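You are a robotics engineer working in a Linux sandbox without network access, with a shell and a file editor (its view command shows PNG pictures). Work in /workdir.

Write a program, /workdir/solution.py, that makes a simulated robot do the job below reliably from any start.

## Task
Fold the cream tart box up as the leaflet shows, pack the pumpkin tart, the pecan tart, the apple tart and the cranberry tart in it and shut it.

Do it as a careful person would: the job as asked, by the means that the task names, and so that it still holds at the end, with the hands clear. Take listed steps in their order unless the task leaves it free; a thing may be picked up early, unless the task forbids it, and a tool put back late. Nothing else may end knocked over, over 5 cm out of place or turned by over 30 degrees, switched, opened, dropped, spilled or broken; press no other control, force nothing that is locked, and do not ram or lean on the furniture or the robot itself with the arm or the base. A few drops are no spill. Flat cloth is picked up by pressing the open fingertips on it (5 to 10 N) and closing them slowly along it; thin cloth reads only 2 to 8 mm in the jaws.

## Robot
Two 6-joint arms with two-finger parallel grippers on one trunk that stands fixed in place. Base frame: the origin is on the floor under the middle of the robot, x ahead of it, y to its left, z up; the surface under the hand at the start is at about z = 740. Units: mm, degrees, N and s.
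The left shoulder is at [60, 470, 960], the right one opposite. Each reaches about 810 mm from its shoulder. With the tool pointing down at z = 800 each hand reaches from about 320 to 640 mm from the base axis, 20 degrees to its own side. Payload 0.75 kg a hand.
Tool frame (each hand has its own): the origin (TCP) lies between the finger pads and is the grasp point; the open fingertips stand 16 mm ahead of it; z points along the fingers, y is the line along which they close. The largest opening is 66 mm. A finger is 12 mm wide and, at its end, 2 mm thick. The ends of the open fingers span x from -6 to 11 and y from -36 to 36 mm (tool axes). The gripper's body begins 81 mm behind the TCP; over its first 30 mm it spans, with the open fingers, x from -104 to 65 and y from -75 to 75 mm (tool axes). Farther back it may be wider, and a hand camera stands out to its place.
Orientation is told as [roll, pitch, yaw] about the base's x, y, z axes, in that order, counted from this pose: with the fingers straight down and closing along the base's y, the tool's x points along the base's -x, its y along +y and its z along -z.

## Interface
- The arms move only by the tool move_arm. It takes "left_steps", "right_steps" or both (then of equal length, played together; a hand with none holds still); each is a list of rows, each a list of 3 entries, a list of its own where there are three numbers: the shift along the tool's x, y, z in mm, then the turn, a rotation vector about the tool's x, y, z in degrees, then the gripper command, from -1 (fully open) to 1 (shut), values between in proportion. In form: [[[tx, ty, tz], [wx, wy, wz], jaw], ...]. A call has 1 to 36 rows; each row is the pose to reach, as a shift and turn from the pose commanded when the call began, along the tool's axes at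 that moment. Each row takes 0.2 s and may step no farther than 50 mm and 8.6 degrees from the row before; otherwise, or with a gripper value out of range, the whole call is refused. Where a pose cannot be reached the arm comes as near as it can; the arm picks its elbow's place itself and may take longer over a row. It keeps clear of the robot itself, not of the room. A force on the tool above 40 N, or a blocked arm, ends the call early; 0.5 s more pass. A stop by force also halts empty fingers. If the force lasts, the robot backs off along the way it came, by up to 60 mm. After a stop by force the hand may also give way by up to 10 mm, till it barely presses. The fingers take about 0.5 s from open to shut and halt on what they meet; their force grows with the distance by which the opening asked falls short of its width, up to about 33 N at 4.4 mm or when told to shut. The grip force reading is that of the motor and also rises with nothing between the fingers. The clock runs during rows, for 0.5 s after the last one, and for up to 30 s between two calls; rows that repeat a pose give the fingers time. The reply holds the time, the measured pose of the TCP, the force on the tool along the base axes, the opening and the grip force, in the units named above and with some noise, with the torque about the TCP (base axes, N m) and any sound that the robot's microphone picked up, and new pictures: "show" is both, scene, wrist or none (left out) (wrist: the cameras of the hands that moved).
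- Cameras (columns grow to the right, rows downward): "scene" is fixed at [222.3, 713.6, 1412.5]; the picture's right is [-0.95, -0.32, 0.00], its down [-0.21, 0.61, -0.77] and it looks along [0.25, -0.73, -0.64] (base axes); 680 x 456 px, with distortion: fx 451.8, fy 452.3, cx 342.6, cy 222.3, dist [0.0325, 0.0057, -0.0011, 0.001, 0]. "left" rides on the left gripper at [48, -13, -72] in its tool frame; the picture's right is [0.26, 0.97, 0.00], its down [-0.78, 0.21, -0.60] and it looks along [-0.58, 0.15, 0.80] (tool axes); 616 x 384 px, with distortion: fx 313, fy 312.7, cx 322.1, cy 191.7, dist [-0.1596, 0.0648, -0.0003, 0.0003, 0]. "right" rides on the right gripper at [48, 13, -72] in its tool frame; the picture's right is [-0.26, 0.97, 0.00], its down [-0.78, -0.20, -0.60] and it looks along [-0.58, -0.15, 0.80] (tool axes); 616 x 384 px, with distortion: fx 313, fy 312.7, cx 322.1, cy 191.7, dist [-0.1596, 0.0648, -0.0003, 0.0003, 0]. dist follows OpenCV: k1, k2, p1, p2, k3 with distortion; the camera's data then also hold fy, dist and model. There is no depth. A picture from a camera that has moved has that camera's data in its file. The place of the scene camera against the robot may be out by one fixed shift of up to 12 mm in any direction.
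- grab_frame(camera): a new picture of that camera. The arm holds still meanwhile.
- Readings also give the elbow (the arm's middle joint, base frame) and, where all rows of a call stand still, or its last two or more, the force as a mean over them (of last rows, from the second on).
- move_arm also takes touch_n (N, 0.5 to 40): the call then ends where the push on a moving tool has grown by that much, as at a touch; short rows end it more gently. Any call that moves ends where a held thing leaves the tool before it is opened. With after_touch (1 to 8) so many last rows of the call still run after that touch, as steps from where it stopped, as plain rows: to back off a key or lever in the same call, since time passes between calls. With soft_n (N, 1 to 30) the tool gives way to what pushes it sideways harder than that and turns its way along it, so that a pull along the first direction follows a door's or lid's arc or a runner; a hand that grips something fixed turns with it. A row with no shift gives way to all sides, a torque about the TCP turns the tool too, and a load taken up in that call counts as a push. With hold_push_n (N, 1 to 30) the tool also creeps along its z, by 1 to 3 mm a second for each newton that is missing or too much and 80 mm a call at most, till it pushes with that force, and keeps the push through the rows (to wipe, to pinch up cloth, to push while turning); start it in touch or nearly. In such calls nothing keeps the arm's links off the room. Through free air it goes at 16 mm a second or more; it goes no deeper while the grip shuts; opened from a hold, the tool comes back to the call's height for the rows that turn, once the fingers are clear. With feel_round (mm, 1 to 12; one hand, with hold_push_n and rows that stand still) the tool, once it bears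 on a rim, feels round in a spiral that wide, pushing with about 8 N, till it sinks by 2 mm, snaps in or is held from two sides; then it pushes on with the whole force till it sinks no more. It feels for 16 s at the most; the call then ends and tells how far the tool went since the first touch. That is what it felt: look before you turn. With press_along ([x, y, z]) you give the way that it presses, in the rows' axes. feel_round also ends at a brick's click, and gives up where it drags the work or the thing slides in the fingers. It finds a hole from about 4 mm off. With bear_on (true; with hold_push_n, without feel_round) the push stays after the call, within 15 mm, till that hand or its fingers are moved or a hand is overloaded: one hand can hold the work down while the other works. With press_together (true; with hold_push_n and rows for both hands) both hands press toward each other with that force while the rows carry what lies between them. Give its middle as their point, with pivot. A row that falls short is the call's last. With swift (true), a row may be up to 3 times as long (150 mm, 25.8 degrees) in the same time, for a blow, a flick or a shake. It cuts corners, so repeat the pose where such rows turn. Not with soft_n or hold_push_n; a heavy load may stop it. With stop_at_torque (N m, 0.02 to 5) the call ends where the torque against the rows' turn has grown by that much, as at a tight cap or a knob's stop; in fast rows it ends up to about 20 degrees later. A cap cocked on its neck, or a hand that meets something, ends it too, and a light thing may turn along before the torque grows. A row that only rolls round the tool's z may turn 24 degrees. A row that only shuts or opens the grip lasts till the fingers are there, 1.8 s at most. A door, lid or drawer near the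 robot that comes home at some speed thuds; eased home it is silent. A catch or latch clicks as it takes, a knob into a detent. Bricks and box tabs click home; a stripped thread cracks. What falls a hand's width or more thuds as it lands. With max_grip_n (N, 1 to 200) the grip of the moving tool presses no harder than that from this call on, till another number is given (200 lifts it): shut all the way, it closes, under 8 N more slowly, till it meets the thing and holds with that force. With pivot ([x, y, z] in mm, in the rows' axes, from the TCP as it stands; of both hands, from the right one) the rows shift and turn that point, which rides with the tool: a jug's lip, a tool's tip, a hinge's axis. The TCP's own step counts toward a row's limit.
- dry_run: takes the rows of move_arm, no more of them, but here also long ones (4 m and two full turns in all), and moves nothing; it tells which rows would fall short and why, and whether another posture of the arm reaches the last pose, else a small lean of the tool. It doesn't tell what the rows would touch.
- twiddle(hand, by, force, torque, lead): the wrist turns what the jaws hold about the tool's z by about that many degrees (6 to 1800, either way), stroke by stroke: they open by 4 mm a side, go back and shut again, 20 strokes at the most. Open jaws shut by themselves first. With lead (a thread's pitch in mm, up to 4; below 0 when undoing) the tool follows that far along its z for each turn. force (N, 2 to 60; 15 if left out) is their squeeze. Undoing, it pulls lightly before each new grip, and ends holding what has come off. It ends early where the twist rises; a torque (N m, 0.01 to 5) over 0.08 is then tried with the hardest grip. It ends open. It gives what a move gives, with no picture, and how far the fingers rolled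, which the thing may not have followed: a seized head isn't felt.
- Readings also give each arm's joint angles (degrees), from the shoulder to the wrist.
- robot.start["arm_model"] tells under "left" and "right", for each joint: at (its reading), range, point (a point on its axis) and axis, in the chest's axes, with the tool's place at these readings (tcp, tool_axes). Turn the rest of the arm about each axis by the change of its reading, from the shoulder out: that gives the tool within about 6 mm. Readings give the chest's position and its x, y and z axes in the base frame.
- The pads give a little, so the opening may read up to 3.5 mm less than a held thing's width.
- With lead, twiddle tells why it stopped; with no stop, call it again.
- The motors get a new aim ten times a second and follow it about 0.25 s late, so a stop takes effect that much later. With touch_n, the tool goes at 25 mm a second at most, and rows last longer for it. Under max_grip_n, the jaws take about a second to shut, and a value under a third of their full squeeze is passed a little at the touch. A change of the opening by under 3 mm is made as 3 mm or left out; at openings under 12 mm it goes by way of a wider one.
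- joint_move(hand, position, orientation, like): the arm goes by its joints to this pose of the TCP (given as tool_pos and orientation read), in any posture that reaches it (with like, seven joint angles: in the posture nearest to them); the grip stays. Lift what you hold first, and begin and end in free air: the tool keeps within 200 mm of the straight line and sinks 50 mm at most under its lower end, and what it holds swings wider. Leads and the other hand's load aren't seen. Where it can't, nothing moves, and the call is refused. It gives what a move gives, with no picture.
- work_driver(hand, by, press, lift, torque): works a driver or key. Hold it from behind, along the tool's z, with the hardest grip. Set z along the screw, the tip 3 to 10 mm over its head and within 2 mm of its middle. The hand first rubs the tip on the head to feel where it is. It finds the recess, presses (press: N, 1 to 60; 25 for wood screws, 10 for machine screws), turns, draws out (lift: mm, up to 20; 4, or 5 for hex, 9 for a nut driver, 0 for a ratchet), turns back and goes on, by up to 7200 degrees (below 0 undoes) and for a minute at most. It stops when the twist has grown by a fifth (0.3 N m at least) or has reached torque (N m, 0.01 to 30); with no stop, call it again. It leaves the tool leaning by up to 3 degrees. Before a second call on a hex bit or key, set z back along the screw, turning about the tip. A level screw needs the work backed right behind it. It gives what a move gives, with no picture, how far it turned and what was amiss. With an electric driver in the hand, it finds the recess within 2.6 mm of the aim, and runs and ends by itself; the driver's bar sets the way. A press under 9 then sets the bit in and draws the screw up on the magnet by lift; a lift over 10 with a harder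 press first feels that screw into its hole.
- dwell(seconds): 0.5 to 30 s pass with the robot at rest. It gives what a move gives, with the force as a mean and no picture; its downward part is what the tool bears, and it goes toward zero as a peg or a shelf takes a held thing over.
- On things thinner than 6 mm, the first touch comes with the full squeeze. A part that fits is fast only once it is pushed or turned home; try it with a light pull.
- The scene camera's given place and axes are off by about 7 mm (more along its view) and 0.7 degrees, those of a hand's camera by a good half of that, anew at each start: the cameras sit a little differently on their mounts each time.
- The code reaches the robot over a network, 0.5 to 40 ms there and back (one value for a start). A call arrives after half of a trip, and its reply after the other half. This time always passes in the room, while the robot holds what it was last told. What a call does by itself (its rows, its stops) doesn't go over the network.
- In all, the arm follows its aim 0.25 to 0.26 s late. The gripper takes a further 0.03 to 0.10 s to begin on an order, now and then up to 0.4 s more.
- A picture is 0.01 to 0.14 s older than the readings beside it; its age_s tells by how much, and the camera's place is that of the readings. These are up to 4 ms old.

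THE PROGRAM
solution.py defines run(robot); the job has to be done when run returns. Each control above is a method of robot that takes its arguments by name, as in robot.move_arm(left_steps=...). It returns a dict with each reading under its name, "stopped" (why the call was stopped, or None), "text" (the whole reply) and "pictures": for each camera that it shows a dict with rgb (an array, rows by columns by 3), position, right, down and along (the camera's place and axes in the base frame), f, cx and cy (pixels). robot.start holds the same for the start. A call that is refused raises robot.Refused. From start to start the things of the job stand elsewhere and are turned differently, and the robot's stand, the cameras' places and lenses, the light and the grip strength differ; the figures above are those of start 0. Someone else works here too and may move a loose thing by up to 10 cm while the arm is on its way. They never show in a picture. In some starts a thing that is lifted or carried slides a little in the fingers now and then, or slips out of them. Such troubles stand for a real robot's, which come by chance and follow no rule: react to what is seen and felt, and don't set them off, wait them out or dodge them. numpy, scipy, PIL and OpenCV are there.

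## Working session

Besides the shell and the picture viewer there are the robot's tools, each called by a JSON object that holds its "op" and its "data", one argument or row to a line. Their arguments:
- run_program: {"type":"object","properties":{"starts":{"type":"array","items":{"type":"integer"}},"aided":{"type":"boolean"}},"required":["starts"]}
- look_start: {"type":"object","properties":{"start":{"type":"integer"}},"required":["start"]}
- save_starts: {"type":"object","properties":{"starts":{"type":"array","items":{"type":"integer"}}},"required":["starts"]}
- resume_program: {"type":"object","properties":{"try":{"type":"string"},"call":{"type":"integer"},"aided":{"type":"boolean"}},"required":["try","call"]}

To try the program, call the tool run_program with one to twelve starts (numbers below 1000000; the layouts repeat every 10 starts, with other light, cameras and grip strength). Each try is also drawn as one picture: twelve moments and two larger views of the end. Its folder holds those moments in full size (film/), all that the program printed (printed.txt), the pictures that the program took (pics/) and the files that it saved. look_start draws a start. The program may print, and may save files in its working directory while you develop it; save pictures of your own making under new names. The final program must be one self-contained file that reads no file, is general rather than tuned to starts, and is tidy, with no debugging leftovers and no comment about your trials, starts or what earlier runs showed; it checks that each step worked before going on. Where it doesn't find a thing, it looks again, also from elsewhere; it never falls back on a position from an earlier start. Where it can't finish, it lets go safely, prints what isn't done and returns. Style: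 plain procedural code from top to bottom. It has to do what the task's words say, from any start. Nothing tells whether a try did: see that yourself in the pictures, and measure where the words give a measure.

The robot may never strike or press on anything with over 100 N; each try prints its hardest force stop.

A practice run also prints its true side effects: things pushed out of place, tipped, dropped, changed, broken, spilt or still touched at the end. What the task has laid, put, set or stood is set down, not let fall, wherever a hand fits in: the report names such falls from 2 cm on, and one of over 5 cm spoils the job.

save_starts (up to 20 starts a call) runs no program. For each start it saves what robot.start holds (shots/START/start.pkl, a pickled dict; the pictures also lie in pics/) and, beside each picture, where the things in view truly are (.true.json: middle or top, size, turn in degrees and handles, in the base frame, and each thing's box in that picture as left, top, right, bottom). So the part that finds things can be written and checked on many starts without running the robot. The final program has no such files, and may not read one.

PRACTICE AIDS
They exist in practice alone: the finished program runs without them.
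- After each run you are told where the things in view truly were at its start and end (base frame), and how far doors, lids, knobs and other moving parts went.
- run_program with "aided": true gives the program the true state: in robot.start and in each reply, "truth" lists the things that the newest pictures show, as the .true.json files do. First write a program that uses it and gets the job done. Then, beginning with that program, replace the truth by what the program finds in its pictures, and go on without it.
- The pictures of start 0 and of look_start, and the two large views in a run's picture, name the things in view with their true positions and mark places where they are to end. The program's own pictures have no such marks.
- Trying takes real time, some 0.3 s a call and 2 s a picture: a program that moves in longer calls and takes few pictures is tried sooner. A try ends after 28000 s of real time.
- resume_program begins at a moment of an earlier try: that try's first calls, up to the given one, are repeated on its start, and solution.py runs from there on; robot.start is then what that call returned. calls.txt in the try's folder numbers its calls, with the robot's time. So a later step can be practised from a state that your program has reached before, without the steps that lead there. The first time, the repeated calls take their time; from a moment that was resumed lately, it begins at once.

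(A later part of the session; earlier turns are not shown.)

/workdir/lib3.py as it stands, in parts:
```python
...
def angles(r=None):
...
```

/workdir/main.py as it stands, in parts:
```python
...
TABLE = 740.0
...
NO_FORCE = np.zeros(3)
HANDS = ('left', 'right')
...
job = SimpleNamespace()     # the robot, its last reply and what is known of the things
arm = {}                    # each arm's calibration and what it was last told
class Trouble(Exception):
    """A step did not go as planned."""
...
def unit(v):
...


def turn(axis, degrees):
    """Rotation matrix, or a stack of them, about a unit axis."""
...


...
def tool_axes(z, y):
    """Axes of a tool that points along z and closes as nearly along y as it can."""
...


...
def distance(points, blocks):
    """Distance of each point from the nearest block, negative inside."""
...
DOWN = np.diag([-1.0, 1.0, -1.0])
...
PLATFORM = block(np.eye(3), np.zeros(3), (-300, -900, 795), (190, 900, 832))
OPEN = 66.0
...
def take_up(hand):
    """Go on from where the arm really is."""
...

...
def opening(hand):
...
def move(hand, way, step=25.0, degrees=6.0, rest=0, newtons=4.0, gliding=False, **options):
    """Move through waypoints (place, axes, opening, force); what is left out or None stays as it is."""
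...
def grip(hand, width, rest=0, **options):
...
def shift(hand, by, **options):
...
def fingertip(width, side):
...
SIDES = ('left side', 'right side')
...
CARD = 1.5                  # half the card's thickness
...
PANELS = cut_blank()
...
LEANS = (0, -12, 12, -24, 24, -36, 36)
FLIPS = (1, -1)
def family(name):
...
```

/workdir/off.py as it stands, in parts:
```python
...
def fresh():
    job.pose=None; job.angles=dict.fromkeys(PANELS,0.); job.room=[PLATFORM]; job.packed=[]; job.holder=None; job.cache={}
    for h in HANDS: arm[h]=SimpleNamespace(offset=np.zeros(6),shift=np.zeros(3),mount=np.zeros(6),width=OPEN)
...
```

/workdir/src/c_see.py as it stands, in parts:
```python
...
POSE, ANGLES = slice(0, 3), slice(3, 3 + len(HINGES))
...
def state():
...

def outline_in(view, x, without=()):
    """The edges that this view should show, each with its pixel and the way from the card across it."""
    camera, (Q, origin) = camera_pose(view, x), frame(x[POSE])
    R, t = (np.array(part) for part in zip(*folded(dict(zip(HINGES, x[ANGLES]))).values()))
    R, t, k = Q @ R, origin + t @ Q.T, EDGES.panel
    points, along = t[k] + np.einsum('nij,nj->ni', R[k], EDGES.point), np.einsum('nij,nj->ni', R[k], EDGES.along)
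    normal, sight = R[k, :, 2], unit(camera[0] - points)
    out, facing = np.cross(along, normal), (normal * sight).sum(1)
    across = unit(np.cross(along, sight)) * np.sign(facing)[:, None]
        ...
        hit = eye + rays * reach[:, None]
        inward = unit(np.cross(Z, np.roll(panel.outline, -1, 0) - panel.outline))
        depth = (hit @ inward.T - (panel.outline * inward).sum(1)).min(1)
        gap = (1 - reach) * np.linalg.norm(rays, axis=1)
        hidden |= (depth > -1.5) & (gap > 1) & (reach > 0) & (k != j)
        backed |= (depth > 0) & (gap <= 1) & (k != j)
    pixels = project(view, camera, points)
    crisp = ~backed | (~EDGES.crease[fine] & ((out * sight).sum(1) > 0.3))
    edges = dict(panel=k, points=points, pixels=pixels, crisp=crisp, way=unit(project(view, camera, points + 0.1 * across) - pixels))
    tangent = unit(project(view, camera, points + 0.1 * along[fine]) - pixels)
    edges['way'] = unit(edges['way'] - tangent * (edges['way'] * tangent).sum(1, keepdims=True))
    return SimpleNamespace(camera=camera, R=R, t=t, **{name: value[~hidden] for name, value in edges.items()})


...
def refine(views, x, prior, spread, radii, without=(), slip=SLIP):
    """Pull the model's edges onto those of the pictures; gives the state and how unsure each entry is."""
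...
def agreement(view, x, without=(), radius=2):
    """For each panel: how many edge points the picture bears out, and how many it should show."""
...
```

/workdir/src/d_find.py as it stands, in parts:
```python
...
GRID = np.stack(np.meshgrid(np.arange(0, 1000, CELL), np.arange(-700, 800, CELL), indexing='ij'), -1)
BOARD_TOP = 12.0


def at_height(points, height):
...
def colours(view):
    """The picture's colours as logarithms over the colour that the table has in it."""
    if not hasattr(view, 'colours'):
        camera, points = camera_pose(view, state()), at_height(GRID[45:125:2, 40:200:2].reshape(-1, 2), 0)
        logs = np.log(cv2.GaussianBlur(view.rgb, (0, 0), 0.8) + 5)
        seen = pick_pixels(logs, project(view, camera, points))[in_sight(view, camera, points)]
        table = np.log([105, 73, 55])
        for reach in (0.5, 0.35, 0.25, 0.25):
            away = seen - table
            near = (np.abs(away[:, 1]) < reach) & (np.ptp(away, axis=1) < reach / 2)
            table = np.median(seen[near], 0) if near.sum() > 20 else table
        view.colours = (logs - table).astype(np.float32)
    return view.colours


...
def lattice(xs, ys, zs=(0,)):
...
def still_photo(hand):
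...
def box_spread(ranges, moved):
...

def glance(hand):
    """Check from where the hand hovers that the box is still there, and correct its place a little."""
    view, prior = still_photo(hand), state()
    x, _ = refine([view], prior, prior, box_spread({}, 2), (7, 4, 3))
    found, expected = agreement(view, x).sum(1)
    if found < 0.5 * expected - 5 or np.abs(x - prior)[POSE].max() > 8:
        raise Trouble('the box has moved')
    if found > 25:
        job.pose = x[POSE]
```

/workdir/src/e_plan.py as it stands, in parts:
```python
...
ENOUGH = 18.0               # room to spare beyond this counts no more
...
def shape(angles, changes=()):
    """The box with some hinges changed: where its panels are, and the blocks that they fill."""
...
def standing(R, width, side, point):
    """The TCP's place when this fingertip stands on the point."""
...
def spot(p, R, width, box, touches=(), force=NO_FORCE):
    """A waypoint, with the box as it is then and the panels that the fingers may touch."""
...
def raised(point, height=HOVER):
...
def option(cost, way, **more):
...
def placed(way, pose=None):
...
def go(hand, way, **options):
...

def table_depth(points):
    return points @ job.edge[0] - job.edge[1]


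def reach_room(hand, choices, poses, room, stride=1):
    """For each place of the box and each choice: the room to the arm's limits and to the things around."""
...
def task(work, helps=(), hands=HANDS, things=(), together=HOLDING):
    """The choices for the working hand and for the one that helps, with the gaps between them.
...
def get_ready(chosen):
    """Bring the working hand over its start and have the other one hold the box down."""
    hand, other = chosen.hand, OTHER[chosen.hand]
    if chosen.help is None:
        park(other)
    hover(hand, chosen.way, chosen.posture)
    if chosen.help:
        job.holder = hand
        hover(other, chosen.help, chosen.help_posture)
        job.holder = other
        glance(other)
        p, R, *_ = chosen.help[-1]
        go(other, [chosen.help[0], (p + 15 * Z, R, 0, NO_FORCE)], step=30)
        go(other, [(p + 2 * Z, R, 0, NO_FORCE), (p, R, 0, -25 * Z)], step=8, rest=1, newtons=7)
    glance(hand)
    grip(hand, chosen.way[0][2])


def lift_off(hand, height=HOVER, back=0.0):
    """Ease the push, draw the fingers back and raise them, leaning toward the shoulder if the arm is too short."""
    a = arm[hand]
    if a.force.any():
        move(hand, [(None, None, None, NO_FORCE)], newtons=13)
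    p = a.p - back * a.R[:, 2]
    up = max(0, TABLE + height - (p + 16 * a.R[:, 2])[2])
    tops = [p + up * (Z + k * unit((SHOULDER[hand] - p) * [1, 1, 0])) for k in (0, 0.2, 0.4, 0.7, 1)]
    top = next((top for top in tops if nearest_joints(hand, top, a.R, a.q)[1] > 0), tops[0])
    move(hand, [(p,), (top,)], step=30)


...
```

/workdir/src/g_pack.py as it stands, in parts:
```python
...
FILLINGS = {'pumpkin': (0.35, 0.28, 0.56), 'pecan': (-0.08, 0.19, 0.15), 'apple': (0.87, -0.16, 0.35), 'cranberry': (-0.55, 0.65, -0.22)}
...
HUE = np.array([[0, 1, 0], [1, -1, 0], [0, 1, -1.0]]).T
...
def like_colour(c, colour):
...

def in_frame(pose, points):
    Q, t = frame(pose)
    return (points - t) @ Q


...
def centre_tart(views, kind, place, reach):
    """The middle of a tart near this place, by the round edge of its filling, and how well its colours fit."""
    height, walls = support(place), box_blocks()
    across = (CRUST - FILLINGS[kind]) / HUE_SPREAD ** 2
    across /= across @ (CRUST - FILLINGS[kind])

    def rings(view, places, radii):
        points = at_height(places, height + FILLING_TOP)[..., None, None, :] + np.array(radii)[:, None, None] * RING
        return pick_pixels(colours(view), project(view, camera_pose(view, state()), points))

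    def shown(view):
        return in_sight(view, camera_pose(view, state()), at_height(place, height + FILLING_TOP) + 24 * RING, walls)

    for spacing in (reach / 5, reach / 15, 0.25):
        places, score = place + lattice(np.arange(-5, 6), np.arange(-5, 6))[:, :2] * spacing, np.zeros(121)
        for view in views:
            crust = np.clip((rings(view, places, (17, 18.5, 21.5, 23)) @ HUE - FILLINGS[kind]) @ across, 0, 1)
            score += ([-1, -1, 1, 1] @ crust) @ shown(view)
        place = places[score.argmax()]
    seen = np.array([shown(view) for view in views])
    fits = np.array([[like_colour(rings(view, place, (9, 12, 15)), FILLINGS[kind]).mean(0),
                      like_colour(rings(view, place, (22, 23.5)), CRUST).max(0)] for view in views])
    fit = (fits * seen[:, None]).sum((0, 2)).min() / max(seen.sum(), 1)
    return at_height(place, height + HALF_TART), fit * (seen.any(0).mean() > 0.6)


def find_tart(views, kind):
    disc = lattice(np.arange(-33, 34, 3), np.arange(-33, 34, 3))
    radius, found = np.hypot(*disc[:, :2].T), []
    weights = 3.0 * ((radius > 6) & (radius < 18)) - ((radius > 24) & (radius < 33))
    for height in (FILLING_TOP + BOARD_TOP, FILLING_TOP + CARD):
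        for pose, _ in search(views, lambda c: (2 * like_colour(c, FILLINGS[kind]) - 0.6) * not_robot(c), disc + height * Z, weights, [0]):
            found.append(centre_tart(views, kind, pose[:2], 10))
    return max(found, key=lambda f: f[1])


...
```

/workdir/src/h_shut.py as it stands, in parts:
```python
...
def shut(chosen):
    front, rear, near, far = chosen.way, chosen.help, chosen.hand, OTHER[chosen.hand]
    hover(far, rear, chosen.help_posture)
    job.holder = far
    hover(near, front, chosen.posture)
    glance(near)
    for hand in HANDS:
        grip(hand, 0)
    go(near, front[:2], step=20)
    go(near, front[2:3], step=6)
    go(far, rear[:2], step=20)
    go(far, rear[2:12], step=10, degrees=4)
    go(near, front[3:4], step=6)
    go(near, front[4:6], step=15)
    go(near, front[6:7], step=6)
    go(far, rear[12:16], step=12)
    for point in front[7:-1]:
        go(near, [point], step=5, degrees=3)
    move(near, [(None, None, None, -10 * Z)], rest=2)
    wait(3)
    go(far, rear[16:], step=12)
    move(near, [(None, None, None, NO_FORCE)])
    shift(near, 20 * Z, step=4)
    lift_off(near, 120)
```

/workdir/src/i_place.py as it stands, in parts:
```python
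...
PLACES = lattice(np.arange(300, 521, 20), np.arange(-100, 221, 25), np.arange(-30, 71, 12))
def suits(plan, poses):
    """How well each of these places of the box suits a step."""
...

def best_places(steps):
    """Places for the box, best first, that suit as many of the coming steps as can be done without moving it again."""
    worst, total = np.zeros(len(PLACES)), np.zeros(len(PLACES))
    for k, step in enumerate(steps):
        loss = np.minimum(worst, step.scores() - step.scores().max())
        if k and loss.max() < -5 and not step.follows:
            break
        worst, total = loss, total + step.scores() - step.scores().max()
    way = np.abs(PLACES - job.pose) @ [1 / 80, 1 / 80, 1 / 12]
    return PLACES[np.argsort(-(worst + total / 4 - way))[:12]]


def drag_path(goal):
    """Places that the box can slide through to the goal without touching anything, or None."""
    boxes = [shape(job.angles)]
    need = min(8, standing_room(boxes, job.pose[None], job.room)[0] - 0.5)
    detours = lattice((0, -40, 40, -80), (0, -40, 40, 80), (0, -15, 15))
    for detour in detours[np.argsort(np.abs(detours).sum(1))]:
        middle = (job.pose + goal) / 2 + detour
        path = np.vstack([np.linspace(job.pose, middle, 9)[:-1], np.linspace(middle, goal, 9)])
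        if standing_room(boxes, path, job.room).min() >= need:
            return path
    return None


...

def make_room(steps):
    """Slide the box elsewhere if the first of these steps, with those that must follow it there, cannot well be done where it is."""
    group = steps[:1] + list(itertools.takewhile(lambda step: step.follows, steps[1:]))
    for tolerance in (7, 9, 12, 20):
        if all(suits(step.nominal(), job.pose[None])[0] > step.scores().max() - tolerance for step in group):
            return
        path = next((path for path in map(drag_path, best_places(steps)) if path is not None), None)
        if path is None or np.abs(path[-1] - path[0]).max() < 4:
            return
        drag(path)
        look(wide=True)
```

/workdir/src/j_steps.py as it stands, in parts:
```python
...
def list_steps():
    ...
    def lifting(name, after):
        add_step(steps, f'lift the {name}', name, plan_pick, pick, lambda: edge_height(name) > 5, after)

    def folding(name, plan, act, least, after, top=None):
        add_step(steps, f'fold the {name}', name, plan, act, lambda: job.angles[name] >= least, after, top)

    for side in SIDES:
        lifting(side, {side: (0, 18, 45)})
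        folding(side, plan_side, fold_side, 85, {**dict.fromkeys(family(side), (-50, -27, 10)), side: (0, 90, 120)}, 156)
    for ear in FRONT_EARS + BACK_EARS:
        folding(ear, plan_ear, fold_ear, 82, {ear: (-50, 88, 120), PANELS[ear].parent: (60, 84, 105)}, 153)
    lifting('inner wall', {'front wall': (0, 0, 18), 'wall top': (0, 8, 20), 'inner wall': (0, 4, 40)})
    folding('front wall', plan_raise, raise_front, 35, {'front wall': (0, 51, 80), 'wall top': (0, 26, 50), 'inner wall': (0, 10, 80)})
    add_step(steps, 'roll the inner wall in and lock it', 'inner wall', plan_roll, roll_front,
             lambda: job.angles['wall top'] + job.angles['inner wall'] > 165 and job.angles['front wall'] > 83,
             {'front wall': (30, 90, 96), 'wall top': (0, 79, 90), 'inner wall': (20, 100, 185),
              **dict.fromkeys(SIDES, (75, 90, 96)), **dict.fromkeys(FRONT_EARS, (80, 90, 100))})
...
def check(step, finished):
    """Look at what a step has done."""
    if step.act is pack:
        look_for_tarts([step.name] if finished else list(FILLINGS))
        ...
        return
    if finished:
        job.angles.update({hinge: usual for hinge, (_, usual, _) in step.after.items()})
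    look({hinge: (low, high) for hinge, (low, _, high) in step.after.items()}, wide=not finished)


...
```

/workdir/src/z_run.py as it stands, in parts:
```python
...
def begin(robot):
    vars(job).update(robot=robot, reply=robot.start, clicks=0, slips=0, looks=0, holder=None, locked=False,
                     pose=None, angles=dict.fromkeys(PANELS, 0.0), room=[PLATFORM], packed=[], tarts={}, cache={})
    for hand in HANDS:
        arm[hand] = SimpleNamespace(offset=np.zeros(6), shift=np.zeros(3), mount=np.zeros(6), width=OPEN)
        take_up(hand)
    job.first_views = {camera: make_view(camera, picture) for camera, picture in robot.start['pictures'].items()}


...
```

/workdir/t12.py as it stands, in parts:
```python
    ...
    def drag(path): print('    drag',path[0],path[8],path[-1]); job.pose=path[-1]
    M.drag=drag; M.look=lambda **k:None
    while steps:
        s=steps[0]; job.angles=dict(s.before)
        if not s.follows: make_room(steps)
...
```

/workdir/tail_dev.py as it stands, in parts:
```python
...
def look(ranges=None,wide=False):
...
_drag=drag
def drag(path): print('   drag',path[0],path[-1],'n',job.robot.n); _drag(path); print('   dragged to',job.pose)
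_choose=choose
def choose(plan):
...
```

View /workdir/v/a.png

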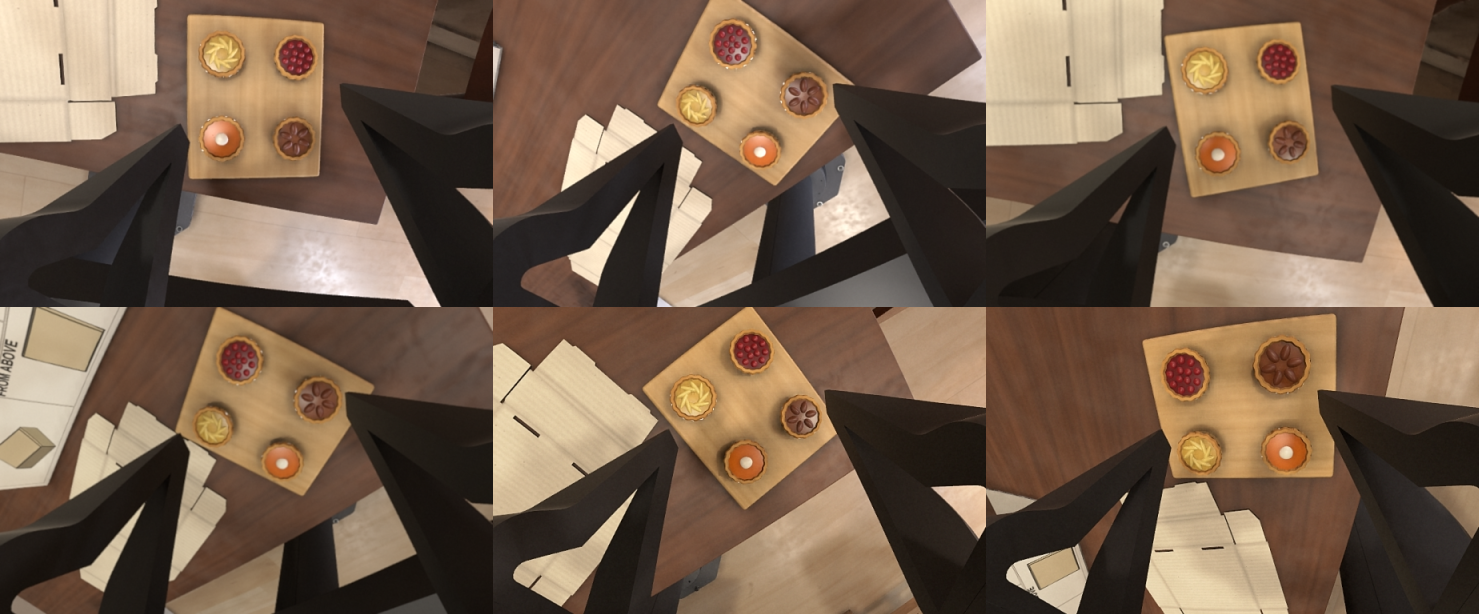

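```bash
cd /workdir; python - <<'EOF'
def sub(p,*pairs):
    p='/workdir/src/'+p; s=open(p).read()
    for a,b in pairs:
        assert s.count(a)==1,(p,a,s.count(a)); s=s.replace(a,b)
    open(p,'w').write(s)
def cut(p,a,b,new):
    p='/workdir/src/'+p; s=open(p).read(); i=s.index(a); j=s.index(b,i) if b else len(s); open(p,'w').write(s[:i]+new+s[j:])
import inspect
open('/workdir/ed.py','w').write('''def sub(p,*pairs):
    p=p if '/' in p else '/workdir/src/'+p; s=open(p).read()
    for a,b in pairs:
        assert s.count(a)==1,(p,a,s.count(a)); s=s.replace(a,b)
    open(p,'w').write(s)
def cut(p,a,b,new):
    p=p if '/' in p else '/workdir/src/'+p; s=open(p).read(); i=s.index(a); j=s.index(b,i+1) if b else len(s); open(p,'w').write(s[:i]+new+s[j:])
''')
sub('d_find.py',("table = np.log([105, 73, 55])","table = np.log(WOOD)"),("BOARD_TOP = 12.0\n","BOARD_TOP = 12.0\nWOOD = np.array([108, 76, 58.0])\n"))
cut('d_find.py',"def glance(hand):",None,'''def glance(hands):
    """Check from where the hands hover that the box is still there, and correct its place a little."""
    views, prior = [still_photo(hand) for hand in hands], state()
    x, _ = refine(views, prior, prior, box_spread({}, 2), (7, 4, 3))
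    found, expected = sum(agreement(view, x).sum(1) for view in views)
    if found < 0.5 * expected - 5 or np.abs(x - prior)[POSE].max() > 8:
        raise Trouble('the box is not where it was')
    if found > 25:
        job.pose = x[POSE]
''')
sub('c_see.py',("""    edges = dict(panel=k,""","""    ground = points - sight * ((points[:, 2] - TABLE) / np.maximum(sight[:, 2], 0.05))[:, None]
    crisp &= (table_depth(ground) > 0) & (distance(ground, job.fixed) > 0)
    edges = dict(panel=k,"""),("def outline_in(","def table_depth(points):\n    return points @ job.edge[0] - job.edge[1]\n\n\ndef outline_in("))
sub('e_plan.py',("def table_depth(points):\n    return points @ job.edge[0] - job.edge[1]\n\n\n",""),
("""        glance(other)
        p, R""","""    glance(HANDS if chosen.help else [hand])
    if chosen.help:
        p, R"""),("    glance(hand)\n    grip","    grip"))
sub('h_shut.py',("glance(near)","glance(HANDS)"))
sub('z_run.py',("room=[PLATFORM], ","room=[PLATFORM], fixed=[PLATFORM], edge=(X, 0),\n                     "))
sub('j_steps.py',("""            take_up(hand)
            grip(hand, max(opening(hand), 25), max_grip_n=200)
""","""            move(hand, [(None, None, None, NO_FORCE)], newtons=13)
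            if arm[hand].width < 25 and opening(hand) > 1.5:
                grip(hand, min(opening(hand) + 15, OPEN), rest=1, max_grip_n=200)
            shift(hand, 6 * Z)
"""),("(0, 90, 120)}, 156)","(0, 92, 120)}, 163)"))
sub('g_pack.py',("def in_frame(",'''def like_filling(c, kind):
    """The fillings are glossy, so some white light may be added to their colours."""
    light = (WOOD * np.exp(FILLINGS[kind] @ np.linalg.inv(HUE)) / 255) ** 2.2
    return np.max([like_colour(c, np.log(255 * (light + sheen) ** (1 / 2.2) / WOOD) @ HUE) for sheen in (0, 0.015, 0.04)], 0)


def in_frame('''),("like_colour(rings(view, place, (9, 12, 15)), FILLINGS[kind])","like_filling(rings(view, place, (9, 12, 15)), kind)"),("2 * like_colour(c, FILLINGS[kind]) - 0.6","2 * like_filling(c, kind) - 0.8"))
cut('i_place.py',"def best_places(","def drag_path(",'''def standing_walls():
    return [name for name in SIDES + ('front wall',) * job.locked if 65 < job.angles[name] < 110]


def best_places(steps):
    """Places for the box, best first, that suit as many of the coming steps as can be done without moving it again."""
    places = PLACES if standing_walls() else lattice(np.arange(300, 521, 10), np.arange(-100, 221, 15), job.pose[2:])
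    worst, total = np.zeros((2, len(places)))
    for k, step in enumerate(steps):
        loss = (step.scores() if places is PLACES else suits(step.nominal(), places)) - step.scores().max()
        if k and np.minimum(worst, loss).max() < -4 and not step.follows:
            break
        worst, total = np.minimum(worst, loss), total + loss
    way = np.abs(places - job.pose) @ [1 / 100, 1 / 100, 1 / 20]
    return places[np.argsort(-(worst + total / 4 - way))[:12]]


''')
cut('i_place.py',"def drag(path):","def make_room(",'''def follow(choices, path):
    """The hand and the choice with which it goes farthest along the path, and the places that it gets through."""
    choices, found = task(choices).work, []
    for hand in HANDS:
        room, posture = reach_room(hand, choices, path, job.room)
        room = np.minimum.accumulate(np.where(posture == posture[0], np.minimum(room, [c.clear for c in choices]), -1))
        found += [((r > 3).sum(), r[r > 3].min(initial=ENOUGH) - c.cost, hand, c.way, k) for c, r, k in zip(choices, room.T, posture[0])]
    count, _, hand, way, posture = max(found, key=lambda f: f[:2])
    if count < 3:
        raise Trouble('no hand can move the box')
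    get_ready(SimpleNamespace(hand=hand, way=way, posture=posture, help=None))
    return hand, way, np.vstack([job.pose, path[1:count]])


def drag(path):
    """Press the fingertips on the floor of the flat blank and slide it along the path."""
    box, choices = shape(job.angles), []
    for heading, lean in itertools.product(range(0, 360, 20), (0, 15, -15, 30, -30)):
        R = turn(Z, heading) @ turn(Y, lean) @ DOWN
        down = spot(standing(R, OPEN, 0, 2 * CARD * Z), R, OPEN, box)
        choices.append(option(abs(lean) / 6, [raised(down), down]))
    hand, way, path = follow(choices, path)
    p, R, *_ = way[-1]
    go(hand, [(p + 15 * Z, R, OPEN, NO_FORCE)], step=30)
    go(hand, [(p + 2 * Z, R, OPEN, NO_FORCE), (p, R, OPEN, -22 * Z)], step=8, rest=1, newtons=7)
    pulls = 6 * unit(np.diff(path, axis=0) * [1, 1, 0] + 1e-6) - 22 * Z
    move(hand, [(*placed(way[-1:], pose)[0][:3], pull) for pose, pull in zip(path[1:], pulls)], step=10, gliding=True)
    job.pose = path[-1]
    lift_off(hand)


def carry(path):
    """Take a standing wall by its faces and draw the box along the path."""
    box, choices = shape(job.angles), []
    for name, offset, slant, flip in itertools.product(standing_walls(), (0, -35, 35), LEANS, FLIPS):
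        panel, (Q, t) = PANELS[name], box.places[name]
        R, tip = Q @ tool_axes(turn(Z, slant) @ -panel.outward, flip * Z), panel.hinge + 32 * panel.outward + offset * panel.axis
        down = spot(t + Q @ tip - R @ fingertip(0, 0) - 2 * Y * (name == 'front wall') * -1, R, 26, box, family(name))
        choices.append(option(abs(slant) / 6 + abs(offset) / 20, [raised(down), down]))
    hand, way, path = follow(choices, path)
    go(hand, way[-1:], step=14)
    grip(hand, 0, rest=1, max_grip_n=200)
    if not 1 < opening(hand) < 14:
        raise Trouble('the fingers missed the wall')
    lifted = [(way[-1][0] + 2 * Z, way[-1][1], 0, NO_FORCE)]
    move(hand, [placed(lifted, pose)[0] for pose in path], step=12, degrees=3)
    job.pose = path[-1]
    shift(hand, -2 * Z, rest=1)
    grip(hand, 26, rest=1)
    lift_off(hand)


''')
sub('i_place.py',("- 2 * Y * (name == 'front wall') * -1","+ 3 * Y * (name == 'front wall')"),("        drag(path)\n        look(wide=True)","        (carry if standing_walls() else drag)(path)\n        look(wide=True)"),("for tolerance in (7, 9, 12, 20):","for tolerance in (6, 9, 12):"))
sub('j_steps.py',("    if finished:\n        job.angles.update","    if finished:\n        job.angles.update"))
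sub('/workdir/tail_dev.py',("_choose=choose","_carry=carry\ndef carry(path): print('   carry',path[0],path[-1],'n',job.robot.n); _carry(path)\n_choose=choose"),("; print('   dragged to',job.pose)",""))
sub('/workdir/t12.py',("M.drag=drag;","M.drag=M.carry=drag; job.locked=False;"),("s=steps[0]; job.angles","s=steps[0]; job.locked=len(steps)<11; job.angles"))
sub('/workdir/off.py',("job.holder=None; job.cache={}","job.holder=None; job.cache={}; job.edge=(X,0); job.fixed=[PLATFORM]"))
EOF
./build.sh; python t13.py 072 | cut -c1-60;  (python t12.py 5 6 > v/o1.txt 2>&1 &  python t12.py 8 2 > v/o2.txt 2>&1; wait); cat v/o1.txt v/o2.txt
```

```text
072_start0 pumpkin [6.25 0.75 0.  ] 0.62 0.62 fill [0.48 0.1
072_start0 pecan [ 6.58 -0.67  0.  ] 0.80 0.80 fill [-0.05  
072_start0 apple [7.58 0.25 0.  ] 0.87 0.87 fill [ 0.94 -0.1
072_start0 cranberry [ 8.92 -0.75  0.  ] 0.73 0.72 fill [-0.
072_start2 pumpkin [-3.67 -7.75  0.  ] 0.61 0.60 fill [0.12 
072_start2 pecan [-3.33 -8.67  0.  ] 0.59 0.59 fill [-0.23  
072_start2 apple [ -2.25 -10.67   0.  ] 0.63 0.62 fill [ 0.7
072_start2 cranberry [ -2.67 -11.     0.  ] 0.70 0.70 fill [
072_start6 pumpkin [ 0.25 -0.08  0.  ] 0.52 0.52 fill [0.15 
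072_start6 pecan [ 1.75 -0.58  0.  ] 0.62 0.62 fill [-0.12  
072_start6 apple [ 2.08 -1.    0.  ] 0.80 0.80 fill [ 0.81 -
072_start6 cranberry [ 2.58 -1.25  0.  ] 0.78 0.78 fill [-0.
start 5 [317. 141.  16.] t 0.0
    drag [317. 141.  16.] [354. 155.  16.] [390. 170.  16.]
lls l 15/18;     drag [390. 170.  16.] [395. 170.  16.] [400. 170.  16.]
fls r -0/14; Traceback (most recent call last):
  File "/workdir/t12.py", line 14, in <module>
    if not s.follows: make_room(steps)
                      ~~~~~~~~~^^^^^^^
  File "/workdir/main.py", line 2028, in make_room
    (carry if standing_walls() else drag)(path)
    ~~~~~~~~~~~~~~~~~~~~~~~~~~~~~~~~~~~~~^^^^^^
  File "/workdir/main.py", line 2006, in carry
    hand, way, path = follow(choices, path)
                      ~~~~~~^^^^^^^^^^^^^^^
  File "/workdir/main.py", line 1977, in follow
    get_ready(SimpleNamespace(hand=hand, way=way, posture=posture, help=None))
    ~~~~~~~~~^^^^^^^^^^^^^^^^^^^^^^^^^^^^^^^^^^^^^^^^^^^^^^^^^^^^^^^^^^^^^^^^^
  File "/workdir/main.py", line 1323, in get_ready
    hover(hand, chosen.way, chosen.posture)
    ~~~~~^^^^^^^^^^^^^^^^^^^^^^^^^^^^^^^^^^
  File "/workdir/main.py", line 1315, in hover
    travel(hand, joints_along(hand, way[:1], posture)[0])
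    ~~~~~~^^^^^^^^^^^^^^^^^^^^^^^^^^^^^^^^^^^^^^^^^^^^^^^
  File "/workdir/main.py", line 378, in travel
    fly(hand, q)
    ~~~^^^^^^^^^
  File "/workdir/main.py", line 390, in fly
    swing(hand, q)
    ~~~~~^^^^^^^^^
  File "/workdir/main.py", line 264, in swing
    reply = keep(job.robot.joint_move(
                 ^^^^^^^^^
AttributeError: 'types.SimpleNamespace' object has no attribute 'robot'. Did you mean: 'room'?
start 8 [425. 154.  67.] t 0.0
    drag [425. 154.  67.] [403. 155.  67.] [380. 155.  67.]
lls l 18/18; fls r 14/14; lrs l 18/18; Traceback (most recent call last):
  File "/workdir/t12.py", line 14, in <module>
    if not s.follows: make_room(steps)
                      ~~~~~~~~~^^^^^^^
  File "/workdir/main.py", line 2028, in make_room
    (carry if standing_walls() else drag)(path)
    ~~~~~~~~~~~~~~~~~~~~~~~~~~~~~~~~~~~~~^^^^^^
  File "/workdir/main.py", line 2006, in carry
    hand, way, path = follow(choices, path)
                      ~~~~~~^^^^^^^^^^^^^^^
  File "/workdir/main.py", line 1977, in follow
    get_ready(SimpleNamespace(hand=hand, way=way, posture=posture, help=None))
    ~~~~~~~~~^^^^^^^^^^^^^^^^^^^^^^^^^^^^^^^^^^^^^^^^^^^^^^^^^^^^^^^^^^^^^^^^^
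  File "/workdir/main.py", line 1323, in get_ready
    hover(hand, chosen.way, chosen.posture)
    ~~~~~^^^^^^^^^^^^^^^^^^^^^^^^^^^^^^^^^^
  File "/workdir/main.py", line 1315, in hover
    travel(hand, joints_along(hand, way[:1], posture)[0])
    ~~~~~~^^^^^^^^^^^^^^^^^^^^^^^^^^^^^^^^^^^^^^^^^^^^^^^
  File "/workdir/main.py", line 378, in travel
    fly(hand, q)
    ~~~^^^^^^^^^
  File "/workdir/main.py", line 390, in fly
    swing(hand, q)
    ~~~~~^^^^^^^^^
  File "/workdir/main.py", line 264, in swing
    reply = keep(job.robot.joint_move(
                 ^^^^^^^^^
AttributeError: 'types.SimpleNamespace' object has no attribute 'robot'. Did you mean: 'room'?Traceback (most recent call last):
  File "<stdin>", line 125, in <module>
  File "<stdin>", line 2, in sub
FileNotFoundError: [Errno 2] No such file or directory: '/workdir/src//workdir/tail_dev.py'
```

```bash
cd /workdir && ls && wc -l src/*.py && cat build.sh go.sh o.sh ed.py && cat tail_dev.py
```

```text
__pycache__
build.sh
c.py
cal.pkl
dev.py
ed.py
fit0.pkl
fit0.py
fit1.pkl
fit1.py
fit2.py
fit3.py
fit4.py
g.py
geo.py
go.sh
kin.py
lib0.py
lib1.py
lib2.py
lib3.py
lib4.py
m.py
main.py
mont.py
o.sh
off.py
pics
q.py
runs
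shots
solution.py
src
start0
t1.py
t10.py
t11.py
t12.py
t13.py
t2.py
t3.py
t4.py
t5.py
t6.py
t7.py
t8.py
t9.py
tail_dev.py
tail_survey.py
top.py
v
vis0.py
   390 src/a_arm.py
    74 src/b_box.py
   263 src/c_see.py
   382 src/d_find.py
   242 src/e_plan.py
   262 src/f_steps.py
   223 src/g_pack.py
    84 src/h_shut.py
   109 src/i_place.py
    99 src/j_steps.py
    34 src/z_run.py
  2162 total
#!/bin/bash
# build.sh [dev tail file]
cd /workdir; cat src/[a-z]_*.py > main.py; cp main.py solution.py
if [ -n "$1" ]; then cat $1 >> solution.py; fi
#!/bin/bash
# go.sh [STOP] [run call]
cd /workdir; sed -e "s/^STOP=.*/STOP=${1:-None}/" tail_dev.py > v/tail.py
if [ -n "$2" ]; then sed -i "s/^RESUME=.*/RESUME=('$2',$3)/" v/tail.py; fi
./build.sh v/tail.py; python -c "import solution"
#!/bin/bash
# o.sh [run number] [tail lines]
n=${1:-$(ls /workdir/runs | tail -1 | cut -c1-3)}
for r in /workdir/runs/${n}_*; do echo "== $(basename $r)"; tail -n ${2:-60} $r/out.txt | cut -c1-260; done
def sub(p,*pairs):
    p=p if '/' in p else '/workdir/src/'+p; s=open(p).read()
    for a,b in pairs:
        assert s.count(a)==1,(p,a,s.count(a)); s=s.replace(a,b)
    open(p,'w').write(s)
def cut(p,a,b,new):
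    p=p if '/' in p else '/workdir/src/'+p; s=open(p).read(); i=s.index(a); j=s.index(b,i+1) if b else len(s); open(p,'w').write(s[:i]+new+s[j:])

import sys, time, glob; sys.path.insert(0,'/workdir')
import dev
RESUME=None
STOP=None
OVERRIDE=True
AB=lambda n:''.join(w[0] for w in n.split()).upper()
def true_state():
    T=job.robot.things; b=T.get('cream tart box')
    if not b: return None,{}
    p=np.array([*b['centre'][:2],b['yaw']],float); g0,g1=job.gauge
    p=np.r_[(turn(Z,g1[2]-g0[2])@((p-g0)*[1,1,0]))[:2]+g1[:2],p[2]+g1[2]-g0[2]]
    return p,{n:T['cream tart box '+n]['now'] for n in HINGES if 'cream tart box '+n in T}
def compare(label):
    if not hasattr(job,'gauge'): return
    p,A=true_state()
    if p is None: print('  ',label,job.pose,' '.join(f'{AB(n)} {job.angles[n]:.0f}' for n in HINGES if abs(job.angles[n])>1.5)); return
    bad=[n for n in A if abs(A[n]-job.angles[n])>(4 if n not in ('wall top','inner wall') else 12)]
    print('  ',label,job.pose,'err',job.pose-p,' '.join(f"{AB(n)} {job.angles[n]:.0f}/{A.get(n,np.nan):.0f}"+'!'*(n in bad) for n in HINGES if n in bad or abs(job.angles[n]-job.shown.get(n,0))>2.5),'n',job.robot.n)
    job.shown=dict(job.angles)
    return p,A,bad
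_look=look
def look(ranges=None,wide=False):
    tag=job.robot.tag; job.robot.tag='look'; job.asked=(ranges,wide); job.robot.mark('look'); failed=False
    try: views=_look(ranges,wide)
    except Trouble as e:
        if not OVERRIDE or not job.robot.things: raise
        print('   LOOK FAILED',e); views=[]; failed=True
    r=compare(f'look {len(views)}'); job.robot.tag=tag
    if OVERRIDE and r:
        p,A,bad=r
        if failed or np.abs(job.pose-p).max()>7: print('   OVERRIDE pose'); job.pose=p
        for n in bad:
            if failed or abs(A[n]-job.angles[n])>10: print('   OVERRIDE',n); job.angles[n]=A[n]
    return views
_drag=drag
def drag(path): print('   drag',path[0],path[-1],'n',job.robot.n); _drag(path); print('   dragged to',job.pose)
_choose=choose
def choose(plan):
    c=_choose(plan); print('   hand',c.hand,'cost %.1f clear %.0f'%(c.cost,c.clear),'posture',c.posture,'n',job.robot.n); return c
_tarts=look_for_tarts
def look_for_tarts(kinds):
    tag=job.robot.tag; job.robot.tag='tarts'; job.asked=kinds; job.robot.mark('tarts')
    try: _tarts(kinds)
    finally:
        job.robot.tag=tag; T=job.robot.things
        print('   tarts',*[f"{k} {in_frame(job.pose,job.tarts[k])[:2]}"+(f" err {job.tarts[k]-T[k+' tart']['centre']}" if k+' tart' in T else '') for k in kinds if k in job.tarts],'n',job.robot.n)
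def trial(robot):
    if RESUME:
        L=dev.load(glob.glob(f'/workdir/runs/{RESUME[0]}*')[0]); d=[d for d in L if d['call']=='mark' and d['tag'].startswith('step') and d['n']==RESUME[1]][0]
        job.angles=dict.fromkeys(PANELS,0.); steps=list_steps()[int(d['tag'][4:]):]
        dev.restore(globals(),[x for x in L if x['tag']=='surveyed'][0]); dev.restore(globals(),d); job.robot,job.reply=robot,robot.start
        robot.things={**d['things'],**robot.things}; robot.n=RESUME[1]; robot.mark('surveyed')
    else:
        begin(robot); steps=list_steps(); survey([job.first_views['scene']]); job.shown={}
        b=robot.things.get('cream tart box'); job.gauge=(np.array([*b['centre'][:2],b['yaw']],float) if b else job.pose.copy(),job.pose.copy())
        look_for_tarts(list(FILLINGS)); allot_slots(); robot.mark('surveyed')
    try:
        while steps:
            k=21-len(steps)
            if STOP is not None and k>=STOP: return
            robot.tag=f's{k}'; robot.mark(f'step{k}'); print(k,steps[0].words,'n',robot.n,'t %.0f'%job.reply['time_s'])
            carry_out(steps); steps.pop(0)
    except (Trouble,robot.Refused) as e: print('GIVING UP',e); retreat()
    else: print('DONE')
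    for h in HANDS: park(h)
run=dev.guarded(trial,globals())
```

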